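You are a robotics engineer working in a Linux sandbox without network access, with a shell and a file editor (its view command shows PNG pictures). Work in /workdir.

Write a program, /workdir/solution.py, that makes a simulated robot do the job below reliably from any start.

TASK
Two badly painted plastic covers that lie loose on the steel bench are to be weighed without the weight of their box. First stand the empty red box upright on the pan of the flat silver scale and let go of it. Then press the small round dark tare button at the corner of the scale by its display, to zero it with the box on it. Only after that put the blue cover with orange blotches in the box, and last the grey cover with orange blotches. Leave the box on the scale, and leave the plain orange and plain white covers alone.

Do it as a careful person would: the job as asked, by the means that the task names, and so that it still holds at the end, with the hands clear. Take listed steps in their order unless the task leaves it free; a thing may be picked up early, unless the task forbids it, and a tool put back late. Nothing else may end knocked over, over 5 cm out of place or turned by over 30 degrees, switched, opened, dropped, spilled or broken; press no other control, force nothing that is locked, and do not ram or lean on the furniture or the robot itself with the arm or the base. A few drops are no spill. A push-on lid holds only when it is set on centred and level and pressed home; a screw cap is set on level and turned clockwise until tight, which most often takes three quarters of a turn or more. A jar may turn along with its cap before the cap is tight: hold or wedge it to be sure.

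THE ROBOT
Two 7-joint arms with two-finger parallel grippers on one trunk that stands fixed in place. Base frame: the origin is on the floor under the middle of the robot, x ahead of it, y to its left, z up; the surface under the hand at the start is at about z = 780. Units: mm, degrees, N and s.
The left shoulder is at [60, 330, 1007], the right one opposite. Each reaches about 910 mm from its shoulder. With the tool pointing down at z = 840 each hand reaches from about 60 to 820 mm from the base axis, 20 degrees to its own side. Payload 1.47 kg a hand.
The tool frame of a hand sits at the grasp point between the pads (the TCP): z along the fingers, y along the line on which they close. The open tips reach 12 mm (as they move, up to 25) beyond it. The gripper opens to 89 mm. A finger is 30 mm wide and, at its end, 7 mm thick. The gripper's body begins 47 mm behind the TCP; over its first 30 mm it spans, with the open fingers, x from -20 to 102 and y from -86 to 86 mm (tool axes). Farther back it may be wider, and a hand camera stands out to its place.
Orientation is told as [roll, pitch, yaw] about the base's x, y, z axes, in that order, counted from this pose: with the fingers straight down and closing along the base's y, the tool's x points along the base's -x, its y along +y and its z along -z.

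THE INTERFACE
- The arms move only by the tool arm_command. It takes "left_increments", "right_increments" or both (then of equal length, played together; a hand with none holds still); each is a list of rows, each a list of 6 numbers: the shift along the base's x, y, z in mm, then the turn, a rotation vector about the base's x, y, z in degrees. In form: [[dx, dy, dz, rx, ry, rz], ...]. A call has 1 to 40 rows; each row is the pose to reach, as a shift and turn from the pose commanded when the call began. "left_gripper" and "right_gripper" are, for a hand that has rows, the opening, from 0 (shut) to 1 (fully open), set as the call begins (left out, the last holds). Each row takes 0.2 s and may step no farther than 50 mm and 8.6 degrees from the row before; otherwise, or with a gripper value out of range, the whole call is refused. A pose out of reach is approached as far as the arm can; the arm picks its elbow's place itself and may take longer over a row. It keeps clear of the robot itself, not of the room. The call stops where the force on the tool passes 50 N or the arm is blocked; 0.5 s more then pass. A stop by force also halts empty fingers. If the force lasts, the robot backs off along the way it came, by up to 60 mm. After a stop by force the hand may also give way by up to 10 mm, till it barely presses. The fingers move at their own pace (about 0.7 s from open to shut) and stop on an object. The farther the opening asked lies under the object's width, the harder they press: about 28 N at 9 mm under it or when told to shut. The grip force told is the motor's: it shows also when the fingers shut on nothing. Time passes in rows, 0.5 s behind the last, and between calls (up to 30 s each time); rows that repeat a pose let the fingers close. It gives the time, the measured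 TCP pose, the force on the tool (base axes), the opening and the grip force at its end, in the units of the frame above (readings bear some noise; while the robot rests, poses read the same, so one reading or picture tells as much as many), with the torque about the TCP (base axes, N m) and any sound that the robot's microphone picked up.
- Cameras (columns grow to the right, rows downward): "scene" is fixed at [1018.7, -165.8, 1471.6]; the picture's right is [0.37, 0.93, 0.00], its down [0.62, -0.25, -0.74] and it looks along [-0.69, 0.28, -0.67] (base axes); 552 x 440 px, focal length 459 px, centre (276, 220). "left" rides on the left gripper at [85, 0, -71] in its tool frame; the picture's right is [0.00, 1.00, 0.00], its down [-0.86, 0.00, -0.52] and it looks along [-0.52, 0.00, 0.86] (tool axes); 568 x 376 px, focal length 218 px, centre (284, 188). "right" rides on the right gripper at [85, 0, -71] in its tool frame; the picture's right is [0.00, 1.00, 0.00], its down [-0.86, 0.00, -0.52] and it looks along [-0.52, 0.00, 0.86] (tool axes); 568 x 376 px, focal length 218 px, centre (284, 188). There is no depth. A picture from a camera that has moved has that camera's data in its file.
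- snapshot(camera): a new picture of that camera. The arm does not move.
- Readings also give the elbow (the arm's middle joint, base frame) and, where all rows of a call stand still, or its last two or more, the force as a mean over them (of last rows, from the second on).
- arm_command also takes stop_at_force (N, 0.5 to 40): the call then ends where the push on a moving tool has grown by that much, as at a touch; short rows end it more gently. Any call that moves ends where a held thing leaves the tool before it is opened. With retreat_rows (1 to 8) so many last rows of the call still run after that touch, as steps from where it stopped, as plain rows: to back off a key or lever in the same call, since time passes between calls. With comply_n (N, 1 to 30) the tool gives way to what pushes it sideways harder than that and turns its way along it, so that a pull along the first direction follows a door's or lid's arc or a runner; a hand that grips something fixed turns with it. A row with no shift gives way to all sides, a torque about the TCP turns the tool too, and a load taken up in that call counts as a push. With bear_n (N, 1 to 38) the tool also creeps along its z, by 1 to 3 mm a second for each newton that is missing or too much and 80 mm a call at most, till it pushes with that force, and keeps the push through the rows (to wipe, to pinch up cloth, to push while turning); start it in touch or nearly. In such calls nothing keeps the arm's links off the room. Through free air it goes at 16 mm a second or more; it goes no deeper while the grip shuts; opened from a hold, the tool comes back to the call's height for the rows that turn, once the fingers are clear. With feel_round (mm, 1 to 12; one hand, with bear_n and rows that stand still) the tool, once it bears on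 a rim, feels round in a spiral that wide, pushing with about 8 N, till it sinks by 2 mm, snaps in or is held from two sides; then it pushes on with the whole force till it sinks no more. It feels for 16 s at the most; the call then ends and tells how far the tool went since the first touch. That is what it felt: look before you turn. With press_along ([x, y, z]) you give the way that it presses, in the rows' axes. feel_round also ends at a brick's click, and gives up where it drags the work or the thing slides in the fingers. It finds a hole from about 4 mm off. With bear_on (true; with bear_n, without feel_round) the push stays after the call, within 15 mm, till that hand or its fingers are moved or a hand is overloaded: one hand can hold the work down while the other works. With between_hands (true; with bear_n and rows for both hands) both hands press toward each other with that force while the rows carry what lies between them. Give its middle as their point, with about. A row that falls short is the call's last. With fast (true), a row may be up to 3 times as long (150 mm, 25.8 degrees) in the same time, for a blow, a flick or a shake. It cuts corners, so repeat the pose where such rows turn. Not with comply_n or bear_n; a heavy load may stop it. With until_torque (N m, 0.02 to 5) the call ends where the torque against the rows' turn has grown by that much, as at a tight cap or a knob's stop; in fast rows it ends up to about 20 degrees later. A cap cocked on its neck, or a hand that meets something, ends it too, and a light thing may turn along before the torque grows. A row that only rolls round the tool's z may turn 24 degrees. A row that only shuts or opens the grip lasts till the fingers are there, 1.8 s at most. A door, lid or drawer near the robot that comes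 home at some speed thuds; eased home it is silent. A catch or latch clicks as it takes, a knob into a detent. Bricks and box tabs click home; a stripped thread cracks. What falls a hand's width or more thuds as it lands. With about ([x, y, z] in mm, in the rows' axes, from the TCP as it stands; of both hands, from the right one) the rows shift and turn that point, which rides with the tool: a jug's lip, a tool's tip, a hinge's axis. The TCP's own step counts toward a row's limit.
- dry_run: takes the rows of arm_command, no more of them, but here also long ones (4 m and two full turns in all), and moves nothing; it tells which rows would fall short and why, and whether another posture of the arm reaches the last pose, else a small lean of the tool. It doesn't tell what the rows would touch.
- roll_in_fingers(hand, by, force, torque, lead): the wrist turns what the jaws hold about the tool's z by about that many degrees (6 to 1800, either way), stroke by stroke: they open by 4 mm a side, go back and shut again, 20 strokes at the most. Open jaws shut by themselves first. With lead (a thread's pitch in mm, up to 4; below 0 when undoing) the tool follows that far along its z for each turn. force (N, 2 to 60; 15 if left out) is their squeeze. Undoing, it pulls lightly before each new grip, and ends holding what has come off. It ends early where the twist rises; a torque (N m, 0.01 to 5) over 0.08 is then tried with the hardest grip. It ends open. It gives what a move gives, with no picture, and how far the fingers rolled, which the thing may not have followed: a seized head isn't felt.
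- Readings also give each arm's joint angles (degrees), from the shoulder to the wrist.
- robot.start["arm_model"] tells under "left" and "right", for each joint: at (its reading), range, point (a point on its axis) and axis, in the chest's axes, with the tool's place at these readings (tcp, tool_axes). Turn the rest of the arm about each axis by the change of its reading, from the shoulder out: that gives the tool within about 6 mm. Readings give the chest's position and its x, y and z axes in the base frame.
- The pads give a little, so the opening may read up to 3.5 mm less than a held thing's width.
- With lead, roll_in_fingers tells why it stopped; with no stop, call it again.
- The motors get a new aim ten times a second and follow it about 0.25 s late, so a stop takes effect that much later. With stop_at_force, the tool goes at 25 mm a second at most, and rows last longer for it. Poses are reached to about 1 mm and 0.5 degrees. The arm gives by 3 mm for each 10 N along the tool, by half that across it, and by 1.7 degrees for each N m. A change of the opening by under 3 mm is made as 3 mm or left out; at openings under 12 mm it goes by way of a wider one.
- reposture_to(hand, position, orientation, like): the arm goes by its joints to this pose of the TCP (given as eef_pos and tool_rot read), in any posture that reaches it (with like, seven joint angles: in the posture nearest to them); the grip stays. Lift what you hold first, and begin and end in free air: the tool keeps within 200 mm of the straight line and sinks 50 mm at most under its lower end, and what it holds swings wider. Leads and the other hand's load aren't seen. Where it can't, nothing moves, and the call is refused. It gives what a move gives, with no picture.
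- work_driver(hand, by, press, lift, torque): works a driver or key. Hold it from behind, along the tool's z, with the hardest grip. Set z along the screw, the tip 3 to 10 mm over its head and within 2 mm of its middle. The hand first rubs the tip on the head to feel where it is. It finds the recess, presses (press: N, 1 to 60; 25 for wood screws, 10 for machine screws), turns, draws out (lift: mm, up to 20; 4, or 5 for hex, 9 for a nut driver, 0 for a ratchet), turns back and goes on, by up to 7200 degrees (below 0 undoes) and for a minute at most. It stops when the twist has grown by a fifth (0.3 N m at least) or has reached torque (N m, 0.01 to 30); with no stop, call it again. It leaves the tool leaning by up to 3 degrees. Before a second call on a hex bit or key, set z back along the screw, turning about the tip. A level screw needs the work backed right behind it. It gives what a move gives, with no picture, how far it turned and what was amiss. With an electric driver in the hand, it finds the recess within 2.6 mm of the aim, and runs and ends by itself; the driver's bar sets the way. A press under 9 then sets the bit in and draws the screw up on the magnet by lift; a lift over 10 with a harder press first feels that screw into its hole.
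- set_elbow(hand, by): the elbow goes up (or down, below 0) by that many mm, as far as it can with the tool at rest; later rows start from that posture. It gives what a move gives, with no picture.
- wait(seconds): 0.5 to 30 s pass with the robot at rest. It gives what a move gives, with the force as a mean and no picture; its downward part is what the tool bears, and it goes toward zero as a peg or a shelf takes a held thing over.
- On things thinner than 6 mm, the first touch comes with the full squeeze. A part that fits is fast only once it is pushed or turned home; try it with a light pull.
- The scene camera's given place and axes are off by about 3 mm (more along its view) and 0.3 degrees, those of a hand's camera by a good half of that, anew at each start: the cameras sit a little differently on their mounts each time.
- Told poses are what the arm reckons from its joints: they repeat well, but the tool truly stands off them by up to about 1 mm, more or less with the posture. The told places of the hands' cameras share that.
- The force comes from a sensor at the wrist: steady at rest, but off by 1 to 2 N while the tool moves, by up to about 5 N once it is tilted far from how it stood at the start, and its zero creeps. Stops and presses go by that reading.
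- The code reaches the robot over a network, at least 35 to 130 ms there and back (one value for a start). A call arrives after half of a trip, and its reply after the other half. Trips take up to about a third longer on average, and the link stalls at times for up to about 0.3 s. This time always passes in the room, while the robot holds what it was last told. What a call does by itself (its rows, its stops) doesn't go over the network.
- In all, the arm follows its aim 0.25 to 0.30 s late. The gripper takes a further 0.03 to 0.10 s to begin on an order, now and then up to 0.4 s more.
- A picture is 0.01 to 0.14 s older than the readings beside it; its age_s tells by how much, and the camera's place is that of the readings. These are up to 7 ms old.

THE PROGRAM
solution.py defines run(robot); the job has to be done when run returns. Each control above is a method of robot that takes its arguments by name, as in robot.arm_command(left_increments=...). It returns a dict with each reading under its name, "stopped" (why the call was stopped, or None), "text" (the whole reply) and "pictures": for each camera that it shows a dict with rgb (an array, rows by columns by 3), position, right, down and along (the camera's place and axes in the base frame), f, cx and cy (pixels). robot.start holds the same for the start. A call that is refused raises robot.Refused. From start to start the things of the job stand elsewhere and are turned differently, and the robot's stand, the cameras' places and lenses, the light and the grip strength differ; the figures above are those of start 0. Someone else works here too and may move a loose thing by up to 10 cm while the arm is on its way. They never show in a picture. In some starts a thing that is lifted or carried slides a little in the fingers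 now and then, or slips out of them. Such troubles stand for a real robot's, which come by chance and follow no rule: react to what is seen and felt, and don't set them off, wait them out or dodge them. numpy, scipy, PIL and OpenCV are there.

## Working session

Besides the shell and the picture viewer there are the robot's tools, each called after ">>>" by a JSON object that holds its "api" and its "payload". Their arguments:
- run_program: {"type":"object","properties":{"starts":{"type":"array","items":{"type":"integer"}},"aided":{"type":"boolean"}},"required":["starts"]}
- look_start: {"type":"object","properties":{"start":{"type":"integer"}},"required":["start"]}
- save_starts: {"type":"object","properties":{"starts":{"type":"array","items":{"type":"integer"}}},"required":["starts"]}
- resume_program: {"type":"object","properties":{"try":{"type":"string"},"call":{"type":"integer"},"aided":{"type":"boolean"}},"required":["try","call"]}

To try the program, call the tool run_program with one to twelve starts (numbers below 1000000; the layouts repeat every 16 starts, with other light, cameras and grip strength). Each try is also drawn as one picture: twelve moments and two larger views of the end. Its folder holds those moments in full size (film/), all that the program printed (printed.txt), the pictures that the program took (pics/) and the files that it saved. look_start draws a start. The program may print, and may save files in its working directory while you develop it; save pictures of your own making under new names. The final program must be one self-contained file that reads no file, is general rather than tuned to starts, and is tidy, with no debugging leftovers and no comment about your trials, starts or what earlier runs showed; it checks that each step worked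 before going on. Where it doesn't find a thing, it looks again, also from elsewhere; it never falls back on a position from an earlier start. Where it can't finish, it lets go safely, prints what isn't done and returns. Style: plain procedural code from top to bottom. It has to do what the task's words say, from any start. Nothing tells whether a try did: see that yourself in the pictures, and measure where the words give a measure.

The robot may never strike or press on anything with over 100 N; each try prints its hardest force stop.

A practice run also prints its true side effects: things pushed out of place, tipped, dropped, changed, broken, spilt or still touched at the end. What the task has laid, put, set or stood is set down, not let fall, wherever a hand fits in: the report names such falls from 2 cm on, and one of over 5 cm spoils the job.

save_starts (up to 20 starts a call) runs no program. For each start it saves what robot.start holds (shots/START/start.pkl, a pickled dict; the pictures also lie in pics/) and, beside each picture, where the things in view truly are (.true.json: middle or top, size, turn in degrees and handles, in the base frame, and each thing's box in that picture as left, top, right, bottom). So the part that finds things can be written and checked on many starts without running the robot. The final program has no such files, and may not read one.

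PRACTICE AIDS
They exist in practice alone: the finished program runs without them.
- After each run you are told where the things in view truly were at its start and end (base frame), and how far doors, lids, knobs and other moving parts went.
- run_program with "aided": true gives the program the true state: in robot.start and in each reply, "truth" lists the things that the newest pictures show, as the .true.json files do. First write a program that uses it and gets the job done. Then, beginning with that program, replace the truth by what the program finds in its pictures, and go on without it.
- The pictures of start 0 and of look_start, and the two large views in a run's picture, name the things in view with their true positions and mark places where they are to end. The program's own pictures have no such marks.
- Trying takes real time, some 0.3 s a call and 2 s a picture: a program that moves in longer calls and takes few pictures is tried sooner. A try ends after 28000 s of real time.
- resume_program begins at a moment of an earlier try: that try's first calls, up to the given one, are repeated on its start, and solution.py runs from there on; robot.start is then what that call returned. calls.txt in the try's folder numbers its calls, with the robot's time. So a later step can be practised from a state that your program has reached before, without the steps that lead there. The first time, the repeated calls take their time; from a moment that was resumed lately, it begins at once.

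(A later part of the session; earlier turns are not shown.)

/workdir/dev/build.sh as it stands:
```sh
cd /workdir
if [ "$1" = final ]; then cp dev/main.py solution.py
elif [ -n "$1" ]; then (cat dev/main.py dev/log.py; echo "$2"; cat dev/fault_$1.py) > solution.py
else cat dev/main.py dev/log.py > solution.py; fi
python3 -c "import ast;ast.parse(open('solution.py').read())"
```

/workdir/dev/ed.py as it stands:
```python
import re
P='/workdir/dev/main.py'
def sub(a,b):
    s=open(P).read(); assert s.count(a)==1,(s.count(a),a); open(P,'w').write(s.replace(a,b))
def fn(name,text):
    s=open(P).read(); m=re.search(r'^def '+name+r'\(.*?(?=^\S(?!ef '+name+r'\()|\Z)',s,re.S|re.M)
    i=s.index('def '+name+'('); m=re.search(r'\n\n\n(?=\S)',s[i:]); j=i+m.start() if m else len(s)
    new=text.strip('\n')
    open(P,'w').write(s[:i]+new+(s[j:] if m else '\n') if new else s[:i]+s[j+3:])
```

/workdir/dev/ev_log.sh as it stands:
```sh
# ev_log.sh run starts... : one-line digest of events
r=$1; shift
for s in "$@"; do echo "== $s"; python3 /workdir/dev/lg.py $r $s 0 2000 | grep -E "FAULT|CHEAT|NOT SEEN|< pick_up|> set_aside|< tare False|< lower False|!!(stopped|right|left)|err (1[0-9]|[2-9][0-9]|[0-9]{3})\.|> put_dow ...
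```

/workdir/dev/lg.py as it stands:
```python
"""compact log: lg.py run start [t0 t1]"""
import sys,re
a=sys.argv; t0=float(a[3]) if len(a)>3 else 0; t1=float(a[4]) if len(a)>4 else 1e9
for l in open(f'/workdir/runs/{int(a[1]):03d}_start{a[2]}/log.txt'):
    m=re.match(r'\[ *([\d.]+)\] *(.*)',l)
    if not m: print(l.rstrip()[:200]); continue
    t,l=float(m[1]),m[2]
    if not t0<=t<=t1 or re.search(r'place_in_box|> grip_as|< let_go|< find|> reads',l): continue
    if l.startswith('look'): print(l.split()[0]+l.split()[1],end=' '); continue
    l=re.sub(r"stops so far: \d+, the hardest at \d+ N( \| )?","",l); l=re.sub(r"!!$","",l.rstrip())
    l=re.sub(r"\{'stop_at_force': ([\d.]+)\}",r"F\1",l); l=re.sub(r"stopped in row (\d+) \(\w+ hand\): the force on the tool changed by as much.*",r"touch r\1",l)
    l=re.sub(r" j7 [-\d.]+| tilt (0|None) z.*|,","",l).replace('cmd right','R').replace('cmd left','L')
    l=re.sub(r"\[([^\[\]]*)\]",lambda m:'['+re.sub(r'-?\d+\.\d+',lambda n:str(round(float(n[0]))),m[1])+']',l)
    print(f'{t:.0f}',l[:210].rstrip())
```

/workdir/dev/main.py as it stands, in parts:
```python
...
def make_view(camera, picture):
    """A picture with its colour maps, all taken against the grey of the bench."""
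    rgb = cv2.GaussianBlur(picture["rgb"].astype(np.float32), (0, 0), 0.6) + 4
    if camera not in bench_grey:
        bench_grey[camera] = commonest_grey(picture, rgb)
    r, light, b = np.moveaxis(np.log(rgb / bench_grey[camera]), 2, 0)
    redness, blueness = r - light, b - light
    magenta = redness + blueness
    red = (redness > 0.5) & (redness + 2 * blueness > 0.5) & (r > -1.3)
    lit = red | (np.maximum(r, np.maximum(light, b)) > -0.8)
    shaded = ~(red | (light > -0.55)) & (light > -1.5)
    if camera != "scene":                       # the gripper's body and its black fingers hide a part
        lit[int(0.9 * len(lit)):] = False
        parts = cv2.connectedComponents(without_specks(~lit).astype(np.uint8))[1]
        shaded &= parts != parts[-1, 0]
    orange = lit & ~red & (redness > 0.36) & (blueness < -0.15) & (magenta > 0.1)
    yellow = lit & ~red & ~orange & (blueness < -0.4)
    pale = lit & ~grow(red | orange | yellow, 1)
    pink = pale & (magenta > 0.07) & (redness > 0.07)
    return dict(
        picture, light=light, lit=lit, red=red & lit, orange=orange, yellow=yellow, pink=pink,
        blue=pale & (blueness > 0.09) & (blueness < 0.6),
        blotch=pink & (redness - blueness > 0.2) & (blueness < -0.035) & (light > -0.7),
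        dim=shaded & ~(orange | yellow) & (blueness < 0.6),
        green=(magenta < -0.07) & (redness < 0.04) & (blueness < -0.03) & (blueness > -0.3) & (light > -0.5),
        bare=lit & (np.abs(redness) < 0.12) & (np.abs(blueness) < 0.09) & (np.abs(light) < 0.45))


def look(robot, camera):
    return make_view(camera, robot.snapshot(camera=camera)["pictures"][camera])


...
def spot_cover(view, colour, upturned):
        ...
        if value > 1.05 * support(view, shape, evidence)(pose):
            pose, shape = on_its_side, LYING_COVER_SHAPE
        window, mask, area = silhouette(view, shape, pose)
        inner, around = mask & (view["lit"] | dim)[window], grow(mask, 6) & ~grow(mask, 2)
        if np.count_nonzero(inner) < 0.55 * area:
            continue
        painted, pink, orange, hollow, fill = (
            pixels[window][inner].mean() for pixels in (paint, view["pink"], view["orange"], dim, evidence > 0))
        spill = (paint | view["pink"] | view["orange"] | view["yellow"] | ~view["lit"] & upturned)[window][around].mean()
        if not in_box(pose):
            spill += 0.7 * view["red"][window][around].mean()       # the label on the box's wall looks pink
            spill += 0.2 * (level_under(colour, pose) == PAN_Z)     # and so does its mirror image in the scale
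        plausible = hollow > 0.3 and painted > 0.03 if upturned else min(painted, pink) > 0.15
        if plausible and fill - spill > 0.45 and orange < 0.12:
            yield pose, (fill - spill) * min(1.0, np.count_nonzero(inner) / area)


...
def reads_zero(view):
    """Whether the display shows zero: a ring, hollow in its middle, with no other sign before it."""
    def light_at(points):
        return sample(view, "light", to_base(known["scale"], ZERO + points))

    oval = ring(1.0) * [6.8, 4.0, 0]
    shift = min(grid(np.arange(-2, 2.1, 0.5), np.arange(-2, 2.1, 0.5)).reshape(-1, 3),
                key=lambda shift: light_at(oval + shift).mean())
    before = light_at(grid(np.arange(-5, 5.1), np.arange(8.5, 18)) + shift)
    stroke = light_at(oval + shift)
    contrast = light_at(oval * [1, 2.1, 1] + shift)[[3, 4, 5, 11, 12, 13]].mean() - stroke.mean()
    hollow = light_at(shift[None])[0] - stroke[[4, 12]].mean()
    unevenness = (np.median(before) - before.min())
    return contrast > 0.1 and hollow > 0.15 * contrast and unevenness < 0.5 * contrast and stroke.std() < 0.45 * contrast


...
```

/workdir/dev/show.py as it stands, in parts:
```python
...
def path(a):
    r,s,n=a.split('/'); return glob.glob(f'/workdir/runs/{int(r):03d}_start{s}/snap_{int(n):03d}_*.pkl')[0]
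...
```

```bash
cd /workdir && sed -n 420,941p dev/main.py
```

```text
    return np.degrees(np.arctan2(y, x))


def wrist(hand, pose):
    """About how far the last joint stands from the middle of its range at a tool pose."""
    return wrap(pose[3] - bearing(hand, pose) - 180)


def wrist_now(hand):
    joint = now[hand + "_joint angles"][6] * (1 if hand == "left" else -1)
    return joint + wrap(wrist(hand, tool_pose(hand)) - joint)


def turn_to(hand, goal):
    """The turn that leads to a tool pose without passing the last joint's stop."""
    return bearing(hand, goal) - bearing(hand, tool_pose(hand)) + wrist(hand, goal) - wrist_now(hand)


def in_reach(hand, pose, margin=0.0):
    """Whether a hand gets to a tool pose, with its camera clear of the arms' bases."""
    return (apart(pose, shoulder(hand)) < REACH - margin and abs(wrist(hand, pose)) < WRIST_RANGE
            and all(apart(to_base(pose, CAMERA), shoulder(side)) > 150 for side in PARK))


def command(robot, hand, rows, opening=None, **options):
    """Send rows to one hand. Returns why the call was stopped, or None."""
    if opening is not None:
        options[hand + "_gripper"] = opening / FULL_OPENING
    now.update(robot.arm_command(**{hand + "_increments": np.asarray(rows, float).tolist()}, **options))
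    return now["stopped"]


def set_fingers(robot, hand, opening):
    command(robot, hand, np.zeros((4, 6)), opening)


def move(robot, hand, goal, step=30.0, opening=None, force=None):
    """Move in a straight line, step mm a row on average; with force, only until a touch. True if it got there."""
    options = {} if force is None else {"stop_at_force": force}
    while True:
        start, attitude = tool_pose(hand), np.array(now[hand + "_tool_rot"])
        change = np.array([*(goal[:3] - start[:3]), turn_to(hand, goal)])
        count = int(max(np.linalg.norm(change[:3]) / step, np.linalg.norm([*attitude[:2], change[3]]) / 5.5)) + 1
        shares = np.linspace(0, 1, min(count, 30) + 1)[1:]
        if force is None:
            shares = shares ** 2 * (3 - 2 * shares)
        poses = start + np.outer(shares * len(shares) / count, change)
        attitudes = np.column_stack([np.outer(1 - shares, attitude[:2]), poses[:, 3]])
        turns = (Rotation.from_euler("xyz", attitudes, degrees=True)
                 * Rotation.from_euler("xyz", attitude, degrees=True).inv())
        stopped = command(robot, hand, np.hstack([poses[:, :3] - start[:3], turns.as_rotvec(degrees=True)]),
                          opening, **options)
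        error = tool_pose(hand) - poses[-1]
        if stopped or np.linalg.norm(error[:3]) > 6 or abs(wrap(error[3])) > 4:
            return False
        if count <= 30:
            return True


def rise(robot, hand, z=SAFE_Z):
    if tool_pose(hand)[2] < z - 3:
        move(robot, hand, at_height(tool_pose(hand), z), step=20)


def park(robot, hand):
    place = np.array(PARK[hand])
    if apart(tool_pose(hand), place) > 20:
        rise(robot, hand)
        move(robot, hand, np.array([*place, bearing(hand, place) + 180 + np.clip(wrist_now(hand), -140, 140)]))


def travel(robot, hand, goal, opening=None):
    """Take an empty hand to a pose, above all that is on the bench and with the other hand out of the way."""
    park(robot, "left" if hand == "right" else "right")
    rise(robot, hand)
    if move(robot, hand, goal, opening=opening) or move(robot, hand, goal):
        return True
    rise(robot, hand, SAFE_Z + 100)
    try:
        now.update(robot.reposture_to(hand=hand, position=[*goal[:2].tolist(), max(goal[2], SAFE_Z + 70)],
                                      orientation=[0.0, 0.0, float(wrap(goal[3]))]))
    except robot.Refused:
        return False
    return move(robot, hand, goal)


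def lookout_over(hand, place, z, turn):
    """A tool pose a little short of a place, within the hand's reach, turned that much from the arm's direction."""
    heading, distance = bearing(hand, place), min(apart(place, shoulder(hand)) - 20, REACH - 50)
    return np.array([*(shoulder(hand) + turned([distance, 0], heading)), z, heading + turn])


def find(robot, kind, hand="right"):
    """Note where a thing is: look from here, then from above its last place, then from all over the bench."""
    rise(robot, hand)
    if see([look(robot, hand), look(robot, "scene")], kind):
        return
    lookouts = list(LOOKOUTS)
    if kind in known:
        distances = {side: apart(known[kind], shoulder(side)) for side in PARK}
        side = "right" if distances["right"] < max(REACH - 30, distances["left"]) else "left"
        lookouts[:0] = [(side, lookout_over(side, known[kind], SAFE_Z + 80, turn)) for turn in (-45, -150)]
    for side, pose in lookouts:
        travel(robot, side, np.array(pose, float), FULL_OPENING)
        if see([look(robot, side), look(robot, "scene")], kind):
            return
    raise RuntimeError(f"the {NAMES[kind]} is nowhere to be seen")


# ---------------------------------------------------------------- picking up and setting down

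def finger_room(tool, opening, obstacles):
    """The gap between the fingers at a tool pose and points on top of things. The fingers thicken upward."""
    points = to_local(tool, obstacles)
    spread = opening / 2 + 11 + 0.6 * np.maximum(points[:, 2], 0)
    return outside_by(points, np.column_stack([np.full(len(points), 15.0), spread])).min(initial=99.0)


def grips(kind):
    """The ways to hold a thing: the tool's pose in its frame, the opening to come with, and a penalty.

    The box is held by a wall. A cover is held by its sides, or by its ends, which are flat any way up."""
    if kind == "box":
        x, y = BOX_HALF - BOX_WALL / 2
        walls = [(0, y, 0, 0), (0, -y, 0, 0), (x, 0, 90, 6), (-x, 0, 90, 6)]
        return [(np.array([a, b, BOX_HEIGHT - 7, yaw + flip]), opening, penalty + (40 - opening) / 6)
                for a, b, yaw, penalty in walls for flip in (0, 180) for opening in (40, 26)]
    by_sides = [(np.array([along, 0, TIP + 5, flip]), opening, abs(along) / 6 + (54 - opening) / 6)
                for along in (0, 8, -8, 16, -16) for flip in (0, 180) for opening in (54, 46, 38)]
    by_ends = [(np.array([0, across, TIP - 1, flip]), FULL_OPENING, abs(across) / 3 + (-3 if kind in fallen else 5))
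               for across in (0, 6, -6) for flip in (90, -90)]
    return by_sides + by_ends


def box_on_pan(grip):
    """The box's pose on the pan, lying across the scale and turned so that this grip is best placed."""
    poses = [to_base(known["scale"], [0, 0, 0, yaw]) for yaw in (90, -90)]
    return min(poses, key=lambda pose: to_local(known["scale"], to_base(pose, grip))[0]
               + 200 * (not in_reach("right", to_base(pose, grip))))


def choose_grip(hand, kind, obstacles, failed):
    """The best grip in reach as (grip, opening), or None. failed lists tool poses that did not work."""
    choices = []
    for grip, opening, penalty in grips(kind):
        tool = to_base(known[kind], grip)
        if not in_reach(hand, tool) or kind in covers_in_box() and finger_room(tool, opening, box_rim()) < 0:
            continue
        penalty += abs(turn_to(hand, tool)) / 120 + max(0.0, abs(wrist(hand, tool)) - 125) / 5
        penalty += sum(max(0.0, 5 - apart(tool, bad) / 5) for bad in failed if abs(wrap(tool[3] - bad[3])) < 20)
        if kind == "box" and hand == "right":
            end = to_base(box_on_pan(grip), grip)
            penalty += abs(turn_to(hand, end) - turn_to(hand, tool)) / 40 + 20 * (not in_reach(hand, end))
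            penalty += abs(wrist(hand, end) - 70) / 100
        choices.append((min(finger_room(tool, opening, obstacles), 8.0) - penalty, grip, opening))
    return max(choices, key=lambda choice: choice[0])[1:] if choices else None


def hand_for(kind):
    """The right hand if it reaches the thing, else the left."""
    for hand in ("right", "left"):
        if any(in_reach(hand, to_base(known[kind], grip), 4) for grip, _, penalty in grips(kind)
               if kind == "box" or penalty <= 0):
            return hand
    raise RuntimeError(f"the {NAMES[kind]} is out of reach")


def holds(hand):
    return now[hand + "_grip_width"] > 1 and now[hand + "_grip_force"] > 6


def has_moved(robot, hand, kind):
    """Whether a thing no longer lies between the lowered fingers as it was seen from above."""
    expected = known[kind]
    if not see([look(robot, hand)], kind):
        return kind == "box"        # a cover may be too dark to make out under the hand
    along, across, _, turn = to_local(expected, known[kind])
    return abs(along) > (12 if kind == "box" else 20) or abs(across) > 11 or abs(wrap(turn, 180)) > 15


def pick_up(robot, hand, kind, failed):
    """Close the fingers on a thing, following it if it has moved. Returns the grip and the clutter near, or None."""
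    obstacles = np.zeros((0, 3))
    for visit in range(5):
        choice = choose_grip(hand, kind, obstacles, failed)
        if choice is None:
            return None
        grip, opening = choice
        tool, foot = to_base(known[kind], grip), known[kind][2]
        if visit and apart(tool, tool_pose(hand)) < 20 and abs(turn_to(hand, tool)) < 15:
            break
        if not travel(robot, hand, at_height(tool, foot + HOVER), opening):
            failed.append(tool)
            return None
        view = look(robot, hand)
        if not see([view], kind):
            return None
        obstacles = clutter(view, kind)
    else:
        return None

    move(robot, hand, at_height(tool, foot + HOVER - 12), opening=opening)
    if not move(robot, hand, tool, step=4, force=4) and tool_pose(hand)[2] < tool[2] + 8:
        move(robot, hand, tool_pose(hand) + [0, 0, 3, 0])
    if tool_pose(hand)[2] < tool[2] + 12 and not has_moved(robot, hand, kind):
        width = BOX_WALL if kind == "box" else 2 * COVER_HALF[0 if grip[3] % 180 else 1]
        set_fingers(robot, hand, max(0.0, width - SQUEEZE))
        if holds(hand) and now[hand + "_grip_width"] < width + 12:
            return np.array([*grip[:2], tool_pose(hand)[2] - foot, grip[3]]), obstacles
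        set_fingers(robot, hand, opening)
    failed.append(tool)
    return None


def held_pose(hand, grip):
    """The pose of the thing that a hand holds with this grip."""
    yaw = tool_pose(hand)[3] - grip[3]
    return np.array([*(tool_pose(hand)[:3] - turned(grip[:3], yaw)), yaw])


def carry(robot, hand, grip, poses):
    """Take a held thing through poses. False if it is lost or held up on the way."""
    return all(move(robot, hand, to_base(pose, grip), step=18) and holds(hand) for pose in poses)


def box_grip_as_seen(view, grip):
    """The right hand's grip on the box, corrected by how far the box has slid along the fingers' pads."""
    held = held_pose("right", grip)
    slides = [to_local(held, pose) for pose, _ in spot_box(view, held[2], held)]
    slides = [slide for slide in slides if np.linalg.norm(slide[:2]) < 35 and abs(wrap(slide[3], 180)) < 15]
    if not slides:
        return grip
    along = turned([1.0, 0, 0, 0], grip[3])
    return grip - along * (slides[0] @ along)


def lower(robot, hand, floor):
    """Lower a held thing until it rests, at the TCP height floor at the latest. False if it slips out."""
    for force in (2.5, 4.0):
        if not holds(hand) or move(robot, hand, at_height(tool_pose(hand), floor), step=2.5, force=force):
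            break
    return holds(hand)


def release_opening(hand):
    return np.clip(now[hand + "_grip_width"] + 13, 26, FULL_OPENING)


def let_go(robot, hand):
    set_fingers(robot, hand, release_opening(hand))
    rise(robot, hand, max(SAFE_Z, tool_pose(hand)[2] + 70))


def set_down(robot, hand, floor):
    lower(robot, hand, floor)
    let_go(robot, hand)


def put_down_here(robot, hand, kind):
    """End a carry that failed: set down what the hand may still hold, get clear, and see where the thing is."""
    known[kind] = at_height(tool_pose(hand), BENCH_Z)
    fallen.add(kind)
    if holds(hand):
        set_down(robot, hand, BENCH_Z + TIP)
    rise(robot, hand, SAFE_Z + 70)
    set_fingers(robot, hand, FULL_OPENING)
    find(robot, kind, hand)


def free_place(robot, hand, kind):
    """A bare place on the bench for a thing, well within the reach of both hands."""
    places = grid(np.arange(200, 620, 5.0), np.arange(-300, 300, 5.0), BENCH_Z)
    bare = np.zeros(places.shape[:2], bool)
    for x, y, yaw in ((400, 60, 20), (330, -20, 5)):
        travel(robot, hand, np.array([x, y, 1060.0, yaw if hand == "left" else -yaw]), FULL_OPENING)
        bare |= sample(look(robot, hand), "bare", places) > 0.5
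        bare &= outside_by(to_local(known["scale"], places[..., :2]) - SCALE_MIDDLE, SCALE_HALF) > 0
        room = 5 * ndimage.distance_transform_edt(np.pad(~without_specks(~bare), 1))[1:-1, 1:-1]
        for side in PARK:
            room[np.linalg.norm(places[..., :2] - shoulder(side), axis=-1) > REACH - 110] = 0
        need = np.linalg.norm(BOX_HALF if kind == "box" else COVER_HALF) + 8
        if room.max() > need:
            merit = np.minimum(room, need + 45) - np.linalg.norm(places[..., :2] - known[kind][:2], axis=-1) / 20
            return places[np.unravel_index(np.where(room > need, merit, -99).argmax(), room.shape)]
    raise RuntimeError(f"there is no free place on the bench for the {NAMES[kind]}")


def passes_tall_things(obstacles, start, end, radius):
    """Whether the straight way leads by something that stands higher than a thing is carried over the bench."""
    tall = obstacles[obstacles[:, 2] > PAN_Z + CLEARANCE, :2]
    return np.linalg.norm(tall[:, None] - np.linspace(start[:2], end[:2], 30), axis=-1).min(initial=999.0) < radius


def set_aside(robot, hand, kind, failed):
    """Try to move a thing to a free place on the bench that both hands reach, and see where it is then."""
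    place = free_place(robot, hand, kind)
    picked = pick_up(robot, hand, kind, failed)
    if picked is None:
        return find(robot, kind, hand)
    grip, obstacles = picked
    start = held_pose(hand, grip)
    end = np.array([*place, start[3]])
    twist = wrist_now(hand) + bearing(hand, tool_pose(hand)) - bearing(hand, to_base(end, grip))
    end[3] += np.clip(twist, -140, 140) - twist
    z = PAN_Z + CLEARANCE + BOX_HEIGHT * passes_tall_things(obstacles, start, end, 40)
    if not carry(robot, hand, grip, [at_height(start, z), at_height(end, z), at_height(end, BENCH_Z + CLEARANCE)]):
        return put_down_here(robot, hand, kind)
    set_down(robot, hand, BENCH_Z + grip[2] - 8)
    known[kind] = end
    find(robot, kind, hand)


def take(robot, kind, failed):
    """Get a thing into the right hand; if it lies too far, the left one brings it first. Returns as pick_up."""
    if kind not in known:
        find(robot, kind)
    for _ in range(TRIES):
        if hand_for(kind) == "left":
            set_aside(robot, "left", kind, failed)
            continue
        picked = pick_up(robot, "right", kind, failed)
        if picked is not None:
            return picked
        find(robot, kind)
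    raise RuntimeError(f"the {NAMES[kind]} can't be picked up")


# ---------------------------------------------------------------- the steps of the job

def look_at_scale(robot):
    """Look at the display and the button from close by, and note the scale's pose. Returns the view."""
    for lookout in ([-115, -25, 135, -20], [-104, -40, 110, -90], [-70, 0, 170, -45], [-115, -25, 135, -20]):
        travel(robot, "right", to_base(known["scale"], lookout), FULL_OPENING)
        view = look(robot, "right")
        if see([view], "scale"):
            return view
        find(robot, "scale")
    raise RuntimeError("the scale's button can't be made out")


def check_box(robot):
    """Look into the box from above, note its pose, and return the covers that lie in it."""
    expected = covers_in_box()
    for _ in range(3):
        place = known["box"]
        travel(robot, "right", lookout_over("right", place, PAN_Z + 165, -35), FULL_OPENING)
        view = look(robot, "right")
        if see([view], "box") and apart(known["box"], place) < 40:
            break
        find(robot, "box")
    else:
        raise RuntimeError("the red box can't be made out")
    see([view], "scale")
    for colour in expected:
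        if not see([view], colour):
            find(robot, colour)
    return covers_in_box()


def box_on_pan_within(shift, turn):
    box = to_local(known["scale"], known["box"])
    return bool(np.linalg.norm(box[:2]) < shift and abs(wrap(box[3] - 90, 180)) < turn)


def carry_box_to_pan(robot, grip):
    """Take the held box out to the front, turn it there, bring it over the pan and set it down."""
    scale, start = known["scale"], held_pose("right", grip)
    z = PAN_Z + CLEARANCE + 5
    end = box_on_pan(grip)
    u, v = to_local(scale, start[:2])
    way = [start, end]
    if apart(start, end) > 60 or abs(wrap(end[3] - start[3])) > 25:
        way[1:1] = [np.array([*to_base(scale, [min(u, -90), v]), z, start[3]]),
                    np.array([*to_base(scale, [-90, 0.4 * v]), z, end[3]])]
    if not carry(robot, "right", grip, [at_height(pose, z) for pose in way]):
        return put_down_here(robot, "right", "box")
    view = look(robot, "right")
    see([view], "scale")
    grip = box_grip_as_seen(view, grip)
    end = box_on_pan(grip)
    if not carry(robot, "right", grip, [at_height(end, z)]):
        return put_down_here(robot, "right", "box")
    set_down(robot, "right", PAN_Z + grip[2] - 8)
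    known["box"] = end


def over_button(height, yaw=-25.0):
    """The tool's pose with the shut fingertips that high over the tare button."""
    return to_base(known["scale"], [*BUTTON + [0, 0, TIP + height], yaw])


def tare(robot):
    """Press the tare button with shut fingers, harder each time, until the display shows zero.

    False if the box has moved meanwhile or something is in the fingers' way."""
    for force in (8, 13, 20, 30):
        look_at_scale(robot)
        travel(robot, "right", over_button(70), 0)
        view = look(robot, "right")
        if not (see([view], "scale") and see([view], "box") and box_on_pan_within(15, 12)
                and move(robot, "right", over_button(70)) and move(robot, "right", over_button(8), step=4, force=4)):
            return False
        move(robot, "right", over_button(-4 - 0.3 * force), step=1, force=force)
        move(robot, "right", at_height(tool_pose("right"), over_button(70)[2]))
        for yaw in (-25, -90, -55):
            now.update(robot.wait(seconds=2.0))
            move(robot, "right", over_button(70, yaw))
            view = look(robot, "right")
            if see([view], "scale") and reads_zero(view):
                return True
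    raise RuntimeError("the scale doesn't show zero")


def place_in_box(colour, grip, opening, blocked):
    """The pose in the box that leaves the held cover and the opening fingers room, away from blocked poses."""
    box = known["box"]
    obstacles = np.vstack([box_rim(), *(to_base(known[other], border(COVER_HALF + 2, COVER_HEIGHT))
                                        for other in covers_in_box() if other != colour)])
    frame = np.array([*box[:2], box[2] + BOX_FLOOR, box[3] - 90 + 180 * (abs(wrap(box[3] - 90)) > 90)])
    wish = turned([0, -29 if colour == "blue" else 29], grip[3] % 180)
    choices = []
    for x, y, _ in grid(np.arange(-36, 37, 6), np.arange(-47, 48, 6)).reshape(-1, 3):
        for yaw in range(-170, 11, 15):
            pose = to_base(frame, [x, y, 0, yaw - grip[3]])
            tool = to_base(pose, grip)
            if in_reach("right", tool):
                room = min(finger_room(tool, opening, obstacles),
                           outside_by(to_local(pose, obstacles), COVER_HALF + [5, 0]).min())
                penalty = (apart((x, y), wish) + abs(yaw + 20)) / 50
                penalty += sum(max(0.0, 5 - apart(pose, bad) / 5) for bad in blocked)
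                choices.append((min(room, 10) - penalty, pose))
    return max(choices, key=lambda choice: choice[0])[1] if choices else None


def carry_cover_to_box(robot, colour, grip, obstacles):
    """Take the held cover low over the bench to the box, lift it over the rim and set it down on the floor inside.

    False if it doesn't get there in the fingers."""
    opening, blocked = release_opening("right"), []
    start, end = held_pose("right", grip), place_in_box(colour, grip, opening, blocked)
    over = known["box"][2] + BOX_HEIGHT + CLEARANCE
    if end is None:
        return False
    line = np.linspace(start[:2], end[:2], 60)
    front = line[np.argmax(outside_by(to_local(known["box"], line), BOX_HALF) < 75)]
    way = [at_height(start, over), at_height(end, over)]
    if apart(front, start) > 30 and not passes_tall_things(obstacles, start, front, 55):
        beside = np.array([*front, PAN_Z + CLEARANCE, end[3]])
        way[:1] = [at_height(start, beside[2]), beside, at_height(beside, over)]
    while len(blocked) < 4 and carry(robot, "right", grip, way):
        view = look(robot, "right")
        for kind in ["box"] + [other for other in covers_in_box() if other != colour]:
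            see([view], kind)
        end = place_in_box(colour, grip, opening, blocked)
        if end is None:
            return False
        way = [at_height(end, over)]
        if not (carry(robot, "right", grip, way) and lower(robot, "right", end[2] + grip[2] - 8)):
            return False
        if held_pose("right", grip)[2] < end[2] + 18:
            let_go(robot, "right")
            known[colour] = end
            return True
        blocked.append(end)
    return False


def put_cover_in_box(robot, colour, failed):
    """One try at it. A cover that slips out and falls into the box is taken up again and set down."""
    picked = take(robot, colour, failed)
    for _ in range(3):
        if picked is None or carry_cover_to_box(robot, colour, *picked):
            return
        put_down_here(robot, "right", colour)
        picked = pick_up(robot, "right", colour, failed) if in_box(known[colour]) else None
    if picked is not None:
        put_down_here(robot, "right", colour)


def weigh(robot, done):
    """Check the box before each step and do the first step that is still open. done counts the finished ones."""
    failed, tared = [], False
    for _ in range(ROUNDS):
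        inside = check_box(robot) if apart(known["box"], known["scale"]) < 110 else []
        standing = box_on_pan_within(45, 35) if tared else box_on_pan_within(12, 10)
        tared = tared and standing
        in_order = tared and inside == COVERS[:len(inside)]
        done[:] = STEPS[:standing + tared + in_order * len(inside)]
        if inside and not in_order:
            set_aside(robot, "right", inside[-1], failed)
        elif not standing:
            carry_box_to_pan(robot, take(robot, "box", failed)[0])
        elif not tared:
            tared = tare(robot)
        elif inside != COVERS:
            put_cover_in_box(robot, COVERS[len(inside)], failed)
        else:
            return
    raise RuntimeError("the steps keep failing")


def run(robot):
    for store in (now, known, fallen, bench_grey):
        store.clear()
    now.update(robot.start)
    done = []
    try:
        views = [make_view(camera, picture) for camera, picture in robot.start["pictures"].items()]
        for kind in NAMES:
            see(views, kind)
        for kind in ("scale", "box"):
            if kind not in known:
                find(robot, kind)
        look_at_scale(robot)
        weigh(robot, done)
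        print("Done: the box stands on the tared scale with both covers in it.")
    except (RuntimeError, robot.Refused) as trouble:
        print(f"Stopped: {trouble}. Not done: {'; '.join(STEPS[len(done):])}.")
    for hand in PARK:
        if holds(hand):
            set_down(robot, hand, BENCH_Z + TIP)
        park(robot, hand)
```

```bash
cd /workdir && sh dev/ev_log.sh 16 50 51 52 53 54 55 56 58 61 | cut -c1-200 | head -120; awk 'length>120{print FILENAME": "FNR": "length}' dev/main.py
```

```text
== 50
0 FAULT mode shove|17 < pick_up None|26 grip [0 61 48 180]|65 > set_aside left blue|84 grip [0 0 30 0]|113 grip [0 0 30 180]|145 grip [0 61 48 180]|154 FAULT shoved box|158 > set_aside right blue|176 
== 51
0 FAULT mode far|7 > set_aside left box []|24 grip [0 -61 48 0]|54 grip [0 61 48 180]|102 grip [0 0 29 180]|139 grip [0 0 30 180]
== 52
0 FAULT mode blind|23 grip [0 61 48 180]|86 grip [0 0 30 180]|134 see grey [313 68 780 38] err 19.7 -9.0|144 see grey [297 41 780 44] err 12.2 -3.0|146 grip [8 0 30 180]
== 53
0 FAULT mode shove|16 grip [0 61 48 180]|64 grip [0 0 30 0]|97 grip [0 61 49 180]|104 FAULT shoved box|109 > set_aside right blue []|126 grip [0 0 30 0]|158 grip [0 61 48 180]|206 grip [0 0 30 0]|244 
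== 54
0 FAULT mode drop|18 grip [0 61 48 180]|20 FAULT drop box [608 68 833 -268]|24 lost box|36 grip [0 -61 48 0]|38 FAULT drop box [592 66 833 -82]|42 lost box|54 grip [0 -61 48 0]|60 FAULT drop box [637 
== 55
0 FAULT mode drop|18 grip [0 61 47 180]|24 FAULT drop box [620 -136 833 90]|27 lost box|35 see scale NOT SEEN|45 grip [0 -61 48 0]|46 FAULT drop box [610 -138 833 -91]|50 lost box|57 see scale NOT SEE
== 56
0 FAULT mode drop|20 grip [0 61 47 180]|28 FAULT drop box [525 -94 833 90]|31 lost box|38 see scale NOT SEEN|49 grip [0 -61 48 0]|51 FAULT drop box [522 -97 833 -89]|54 lost box|61 see scale NOT SEEN|
== 58
0 FAULT mode drop|20 grip [0 61 48 180]|26 FAULT drop box [499 -109 833 90]|29 lost box|40 grip [0 -61 48 0]|43 FAULT drop box [496 -94 833 -90]|46 lost box|57 grip [0 -61 48 0]|62 FAULT drop box [565
== 61
0 FAULT mode drop|16 grip [0 61 47 180]|18 FAULT drop box [537 137 833 -201]|22 lost box|34 grip [0 -61 47 0]|40 FAULT drop box [565 -29 833 -90]|44 lost box|52 see scale NOT SEEN|63 grip [0 -61 48 0]
dev/main.py: 314: 121
dev/main.py: 384: 121
```

```bash
cd /workdir && cp dev/main.py dev/main_v4.py && python3 - <<'E'
import sys; sys.path.insert(0,'dev')
from ed import *
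sub('''        spill = (paint | view["pink"] | view["orange"] | view["yellow"] | ~view["lit"] & upturned)[window][around].mean()
''','''        coloured = paint | view["pink"] | view["orange"] | view["yellow"]
        spill = (coloured | ~view["lit"] & upturned)[window][around].mean()
''')
sub('''    unevenness = (np.median(before) - before.min())
    return contrast > 0.1 and hollow > 0.15 * contrast and unevenness < 0.5 * contrast and stroke.std() < 0.45 * contrast
''','''    unevenness = np.median(before) - before.min()
    return (contrast > 0.1 and hollow > 0.15 * contrast
            and unevenness < 0.5 * contrast and stroke.std() < 0.45 * contrast)
''')
E
sh dev/build.sh final && diff dev/main_v4.py solution.py; python3 - <<'E'
import ast,re
src=open('/workdir/solution.py').read()
t=ast.parse(src)
names=[n.name for n in t.body if isinstance(n,ast.FunctionDef)]
for n in t.body:
    if isinstance(n,ast.Assign):
        for x in ast.walk(n.targets[0]):
            if isinstance(x,ast.Name): names.append(x.id)
for n in names:
    if len(re.findall(r'\b'+n+r'\b',src))<2: print('unused',n)
for f in t.body:
    if isinstance(f,ast.FunctionDef):
        st={x.id for x in ast.walk(f) if isinstance(x,ast.Name) and isinstance(x.ctx,ast.Store)}|{a.arg for a in f.args.args}
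        ld={x.id for x in ast.walk(f) if isinstance(x,ast.Name) and isinstance(x.ctx,ast.Load)}
        if st-ld-{'_'}: print(f.name, st-ld)
for k in set(re.findall(r'(\w+)=',src[src.index('return dict('):src.index('def look(')])):
    if '"%s"'%k not in src: print('map unused',k)
E
```

```text
314c314,315
<         spill = (paint | view["pink"] | view["orange"] | view["yellow"] | ~view["lit"] & upturned)[window][around].mean()
---
>         coloured = paint | view["pink"] | view["orange"] | view["yellow"]
>         spill = (coloured | ~view["lit"] & upturned)[window][around].mean()
383,384c384,386
<     unevenness = (np.median(before) - before.min())
<     return contrast > 0.1 and hollow > 0.15 * contrast and unevenness < 0.5 * contrast and stroke.std() < 0.45 * contrast
---
>     unevenness = np.median(before) - before.min()
>     return (contrast > 0.1 and hollow > 0.15 * contrast
>             and unevenness < 0.5 * contrast and stroke.std() < 0.45 * contrast)
unused run
```

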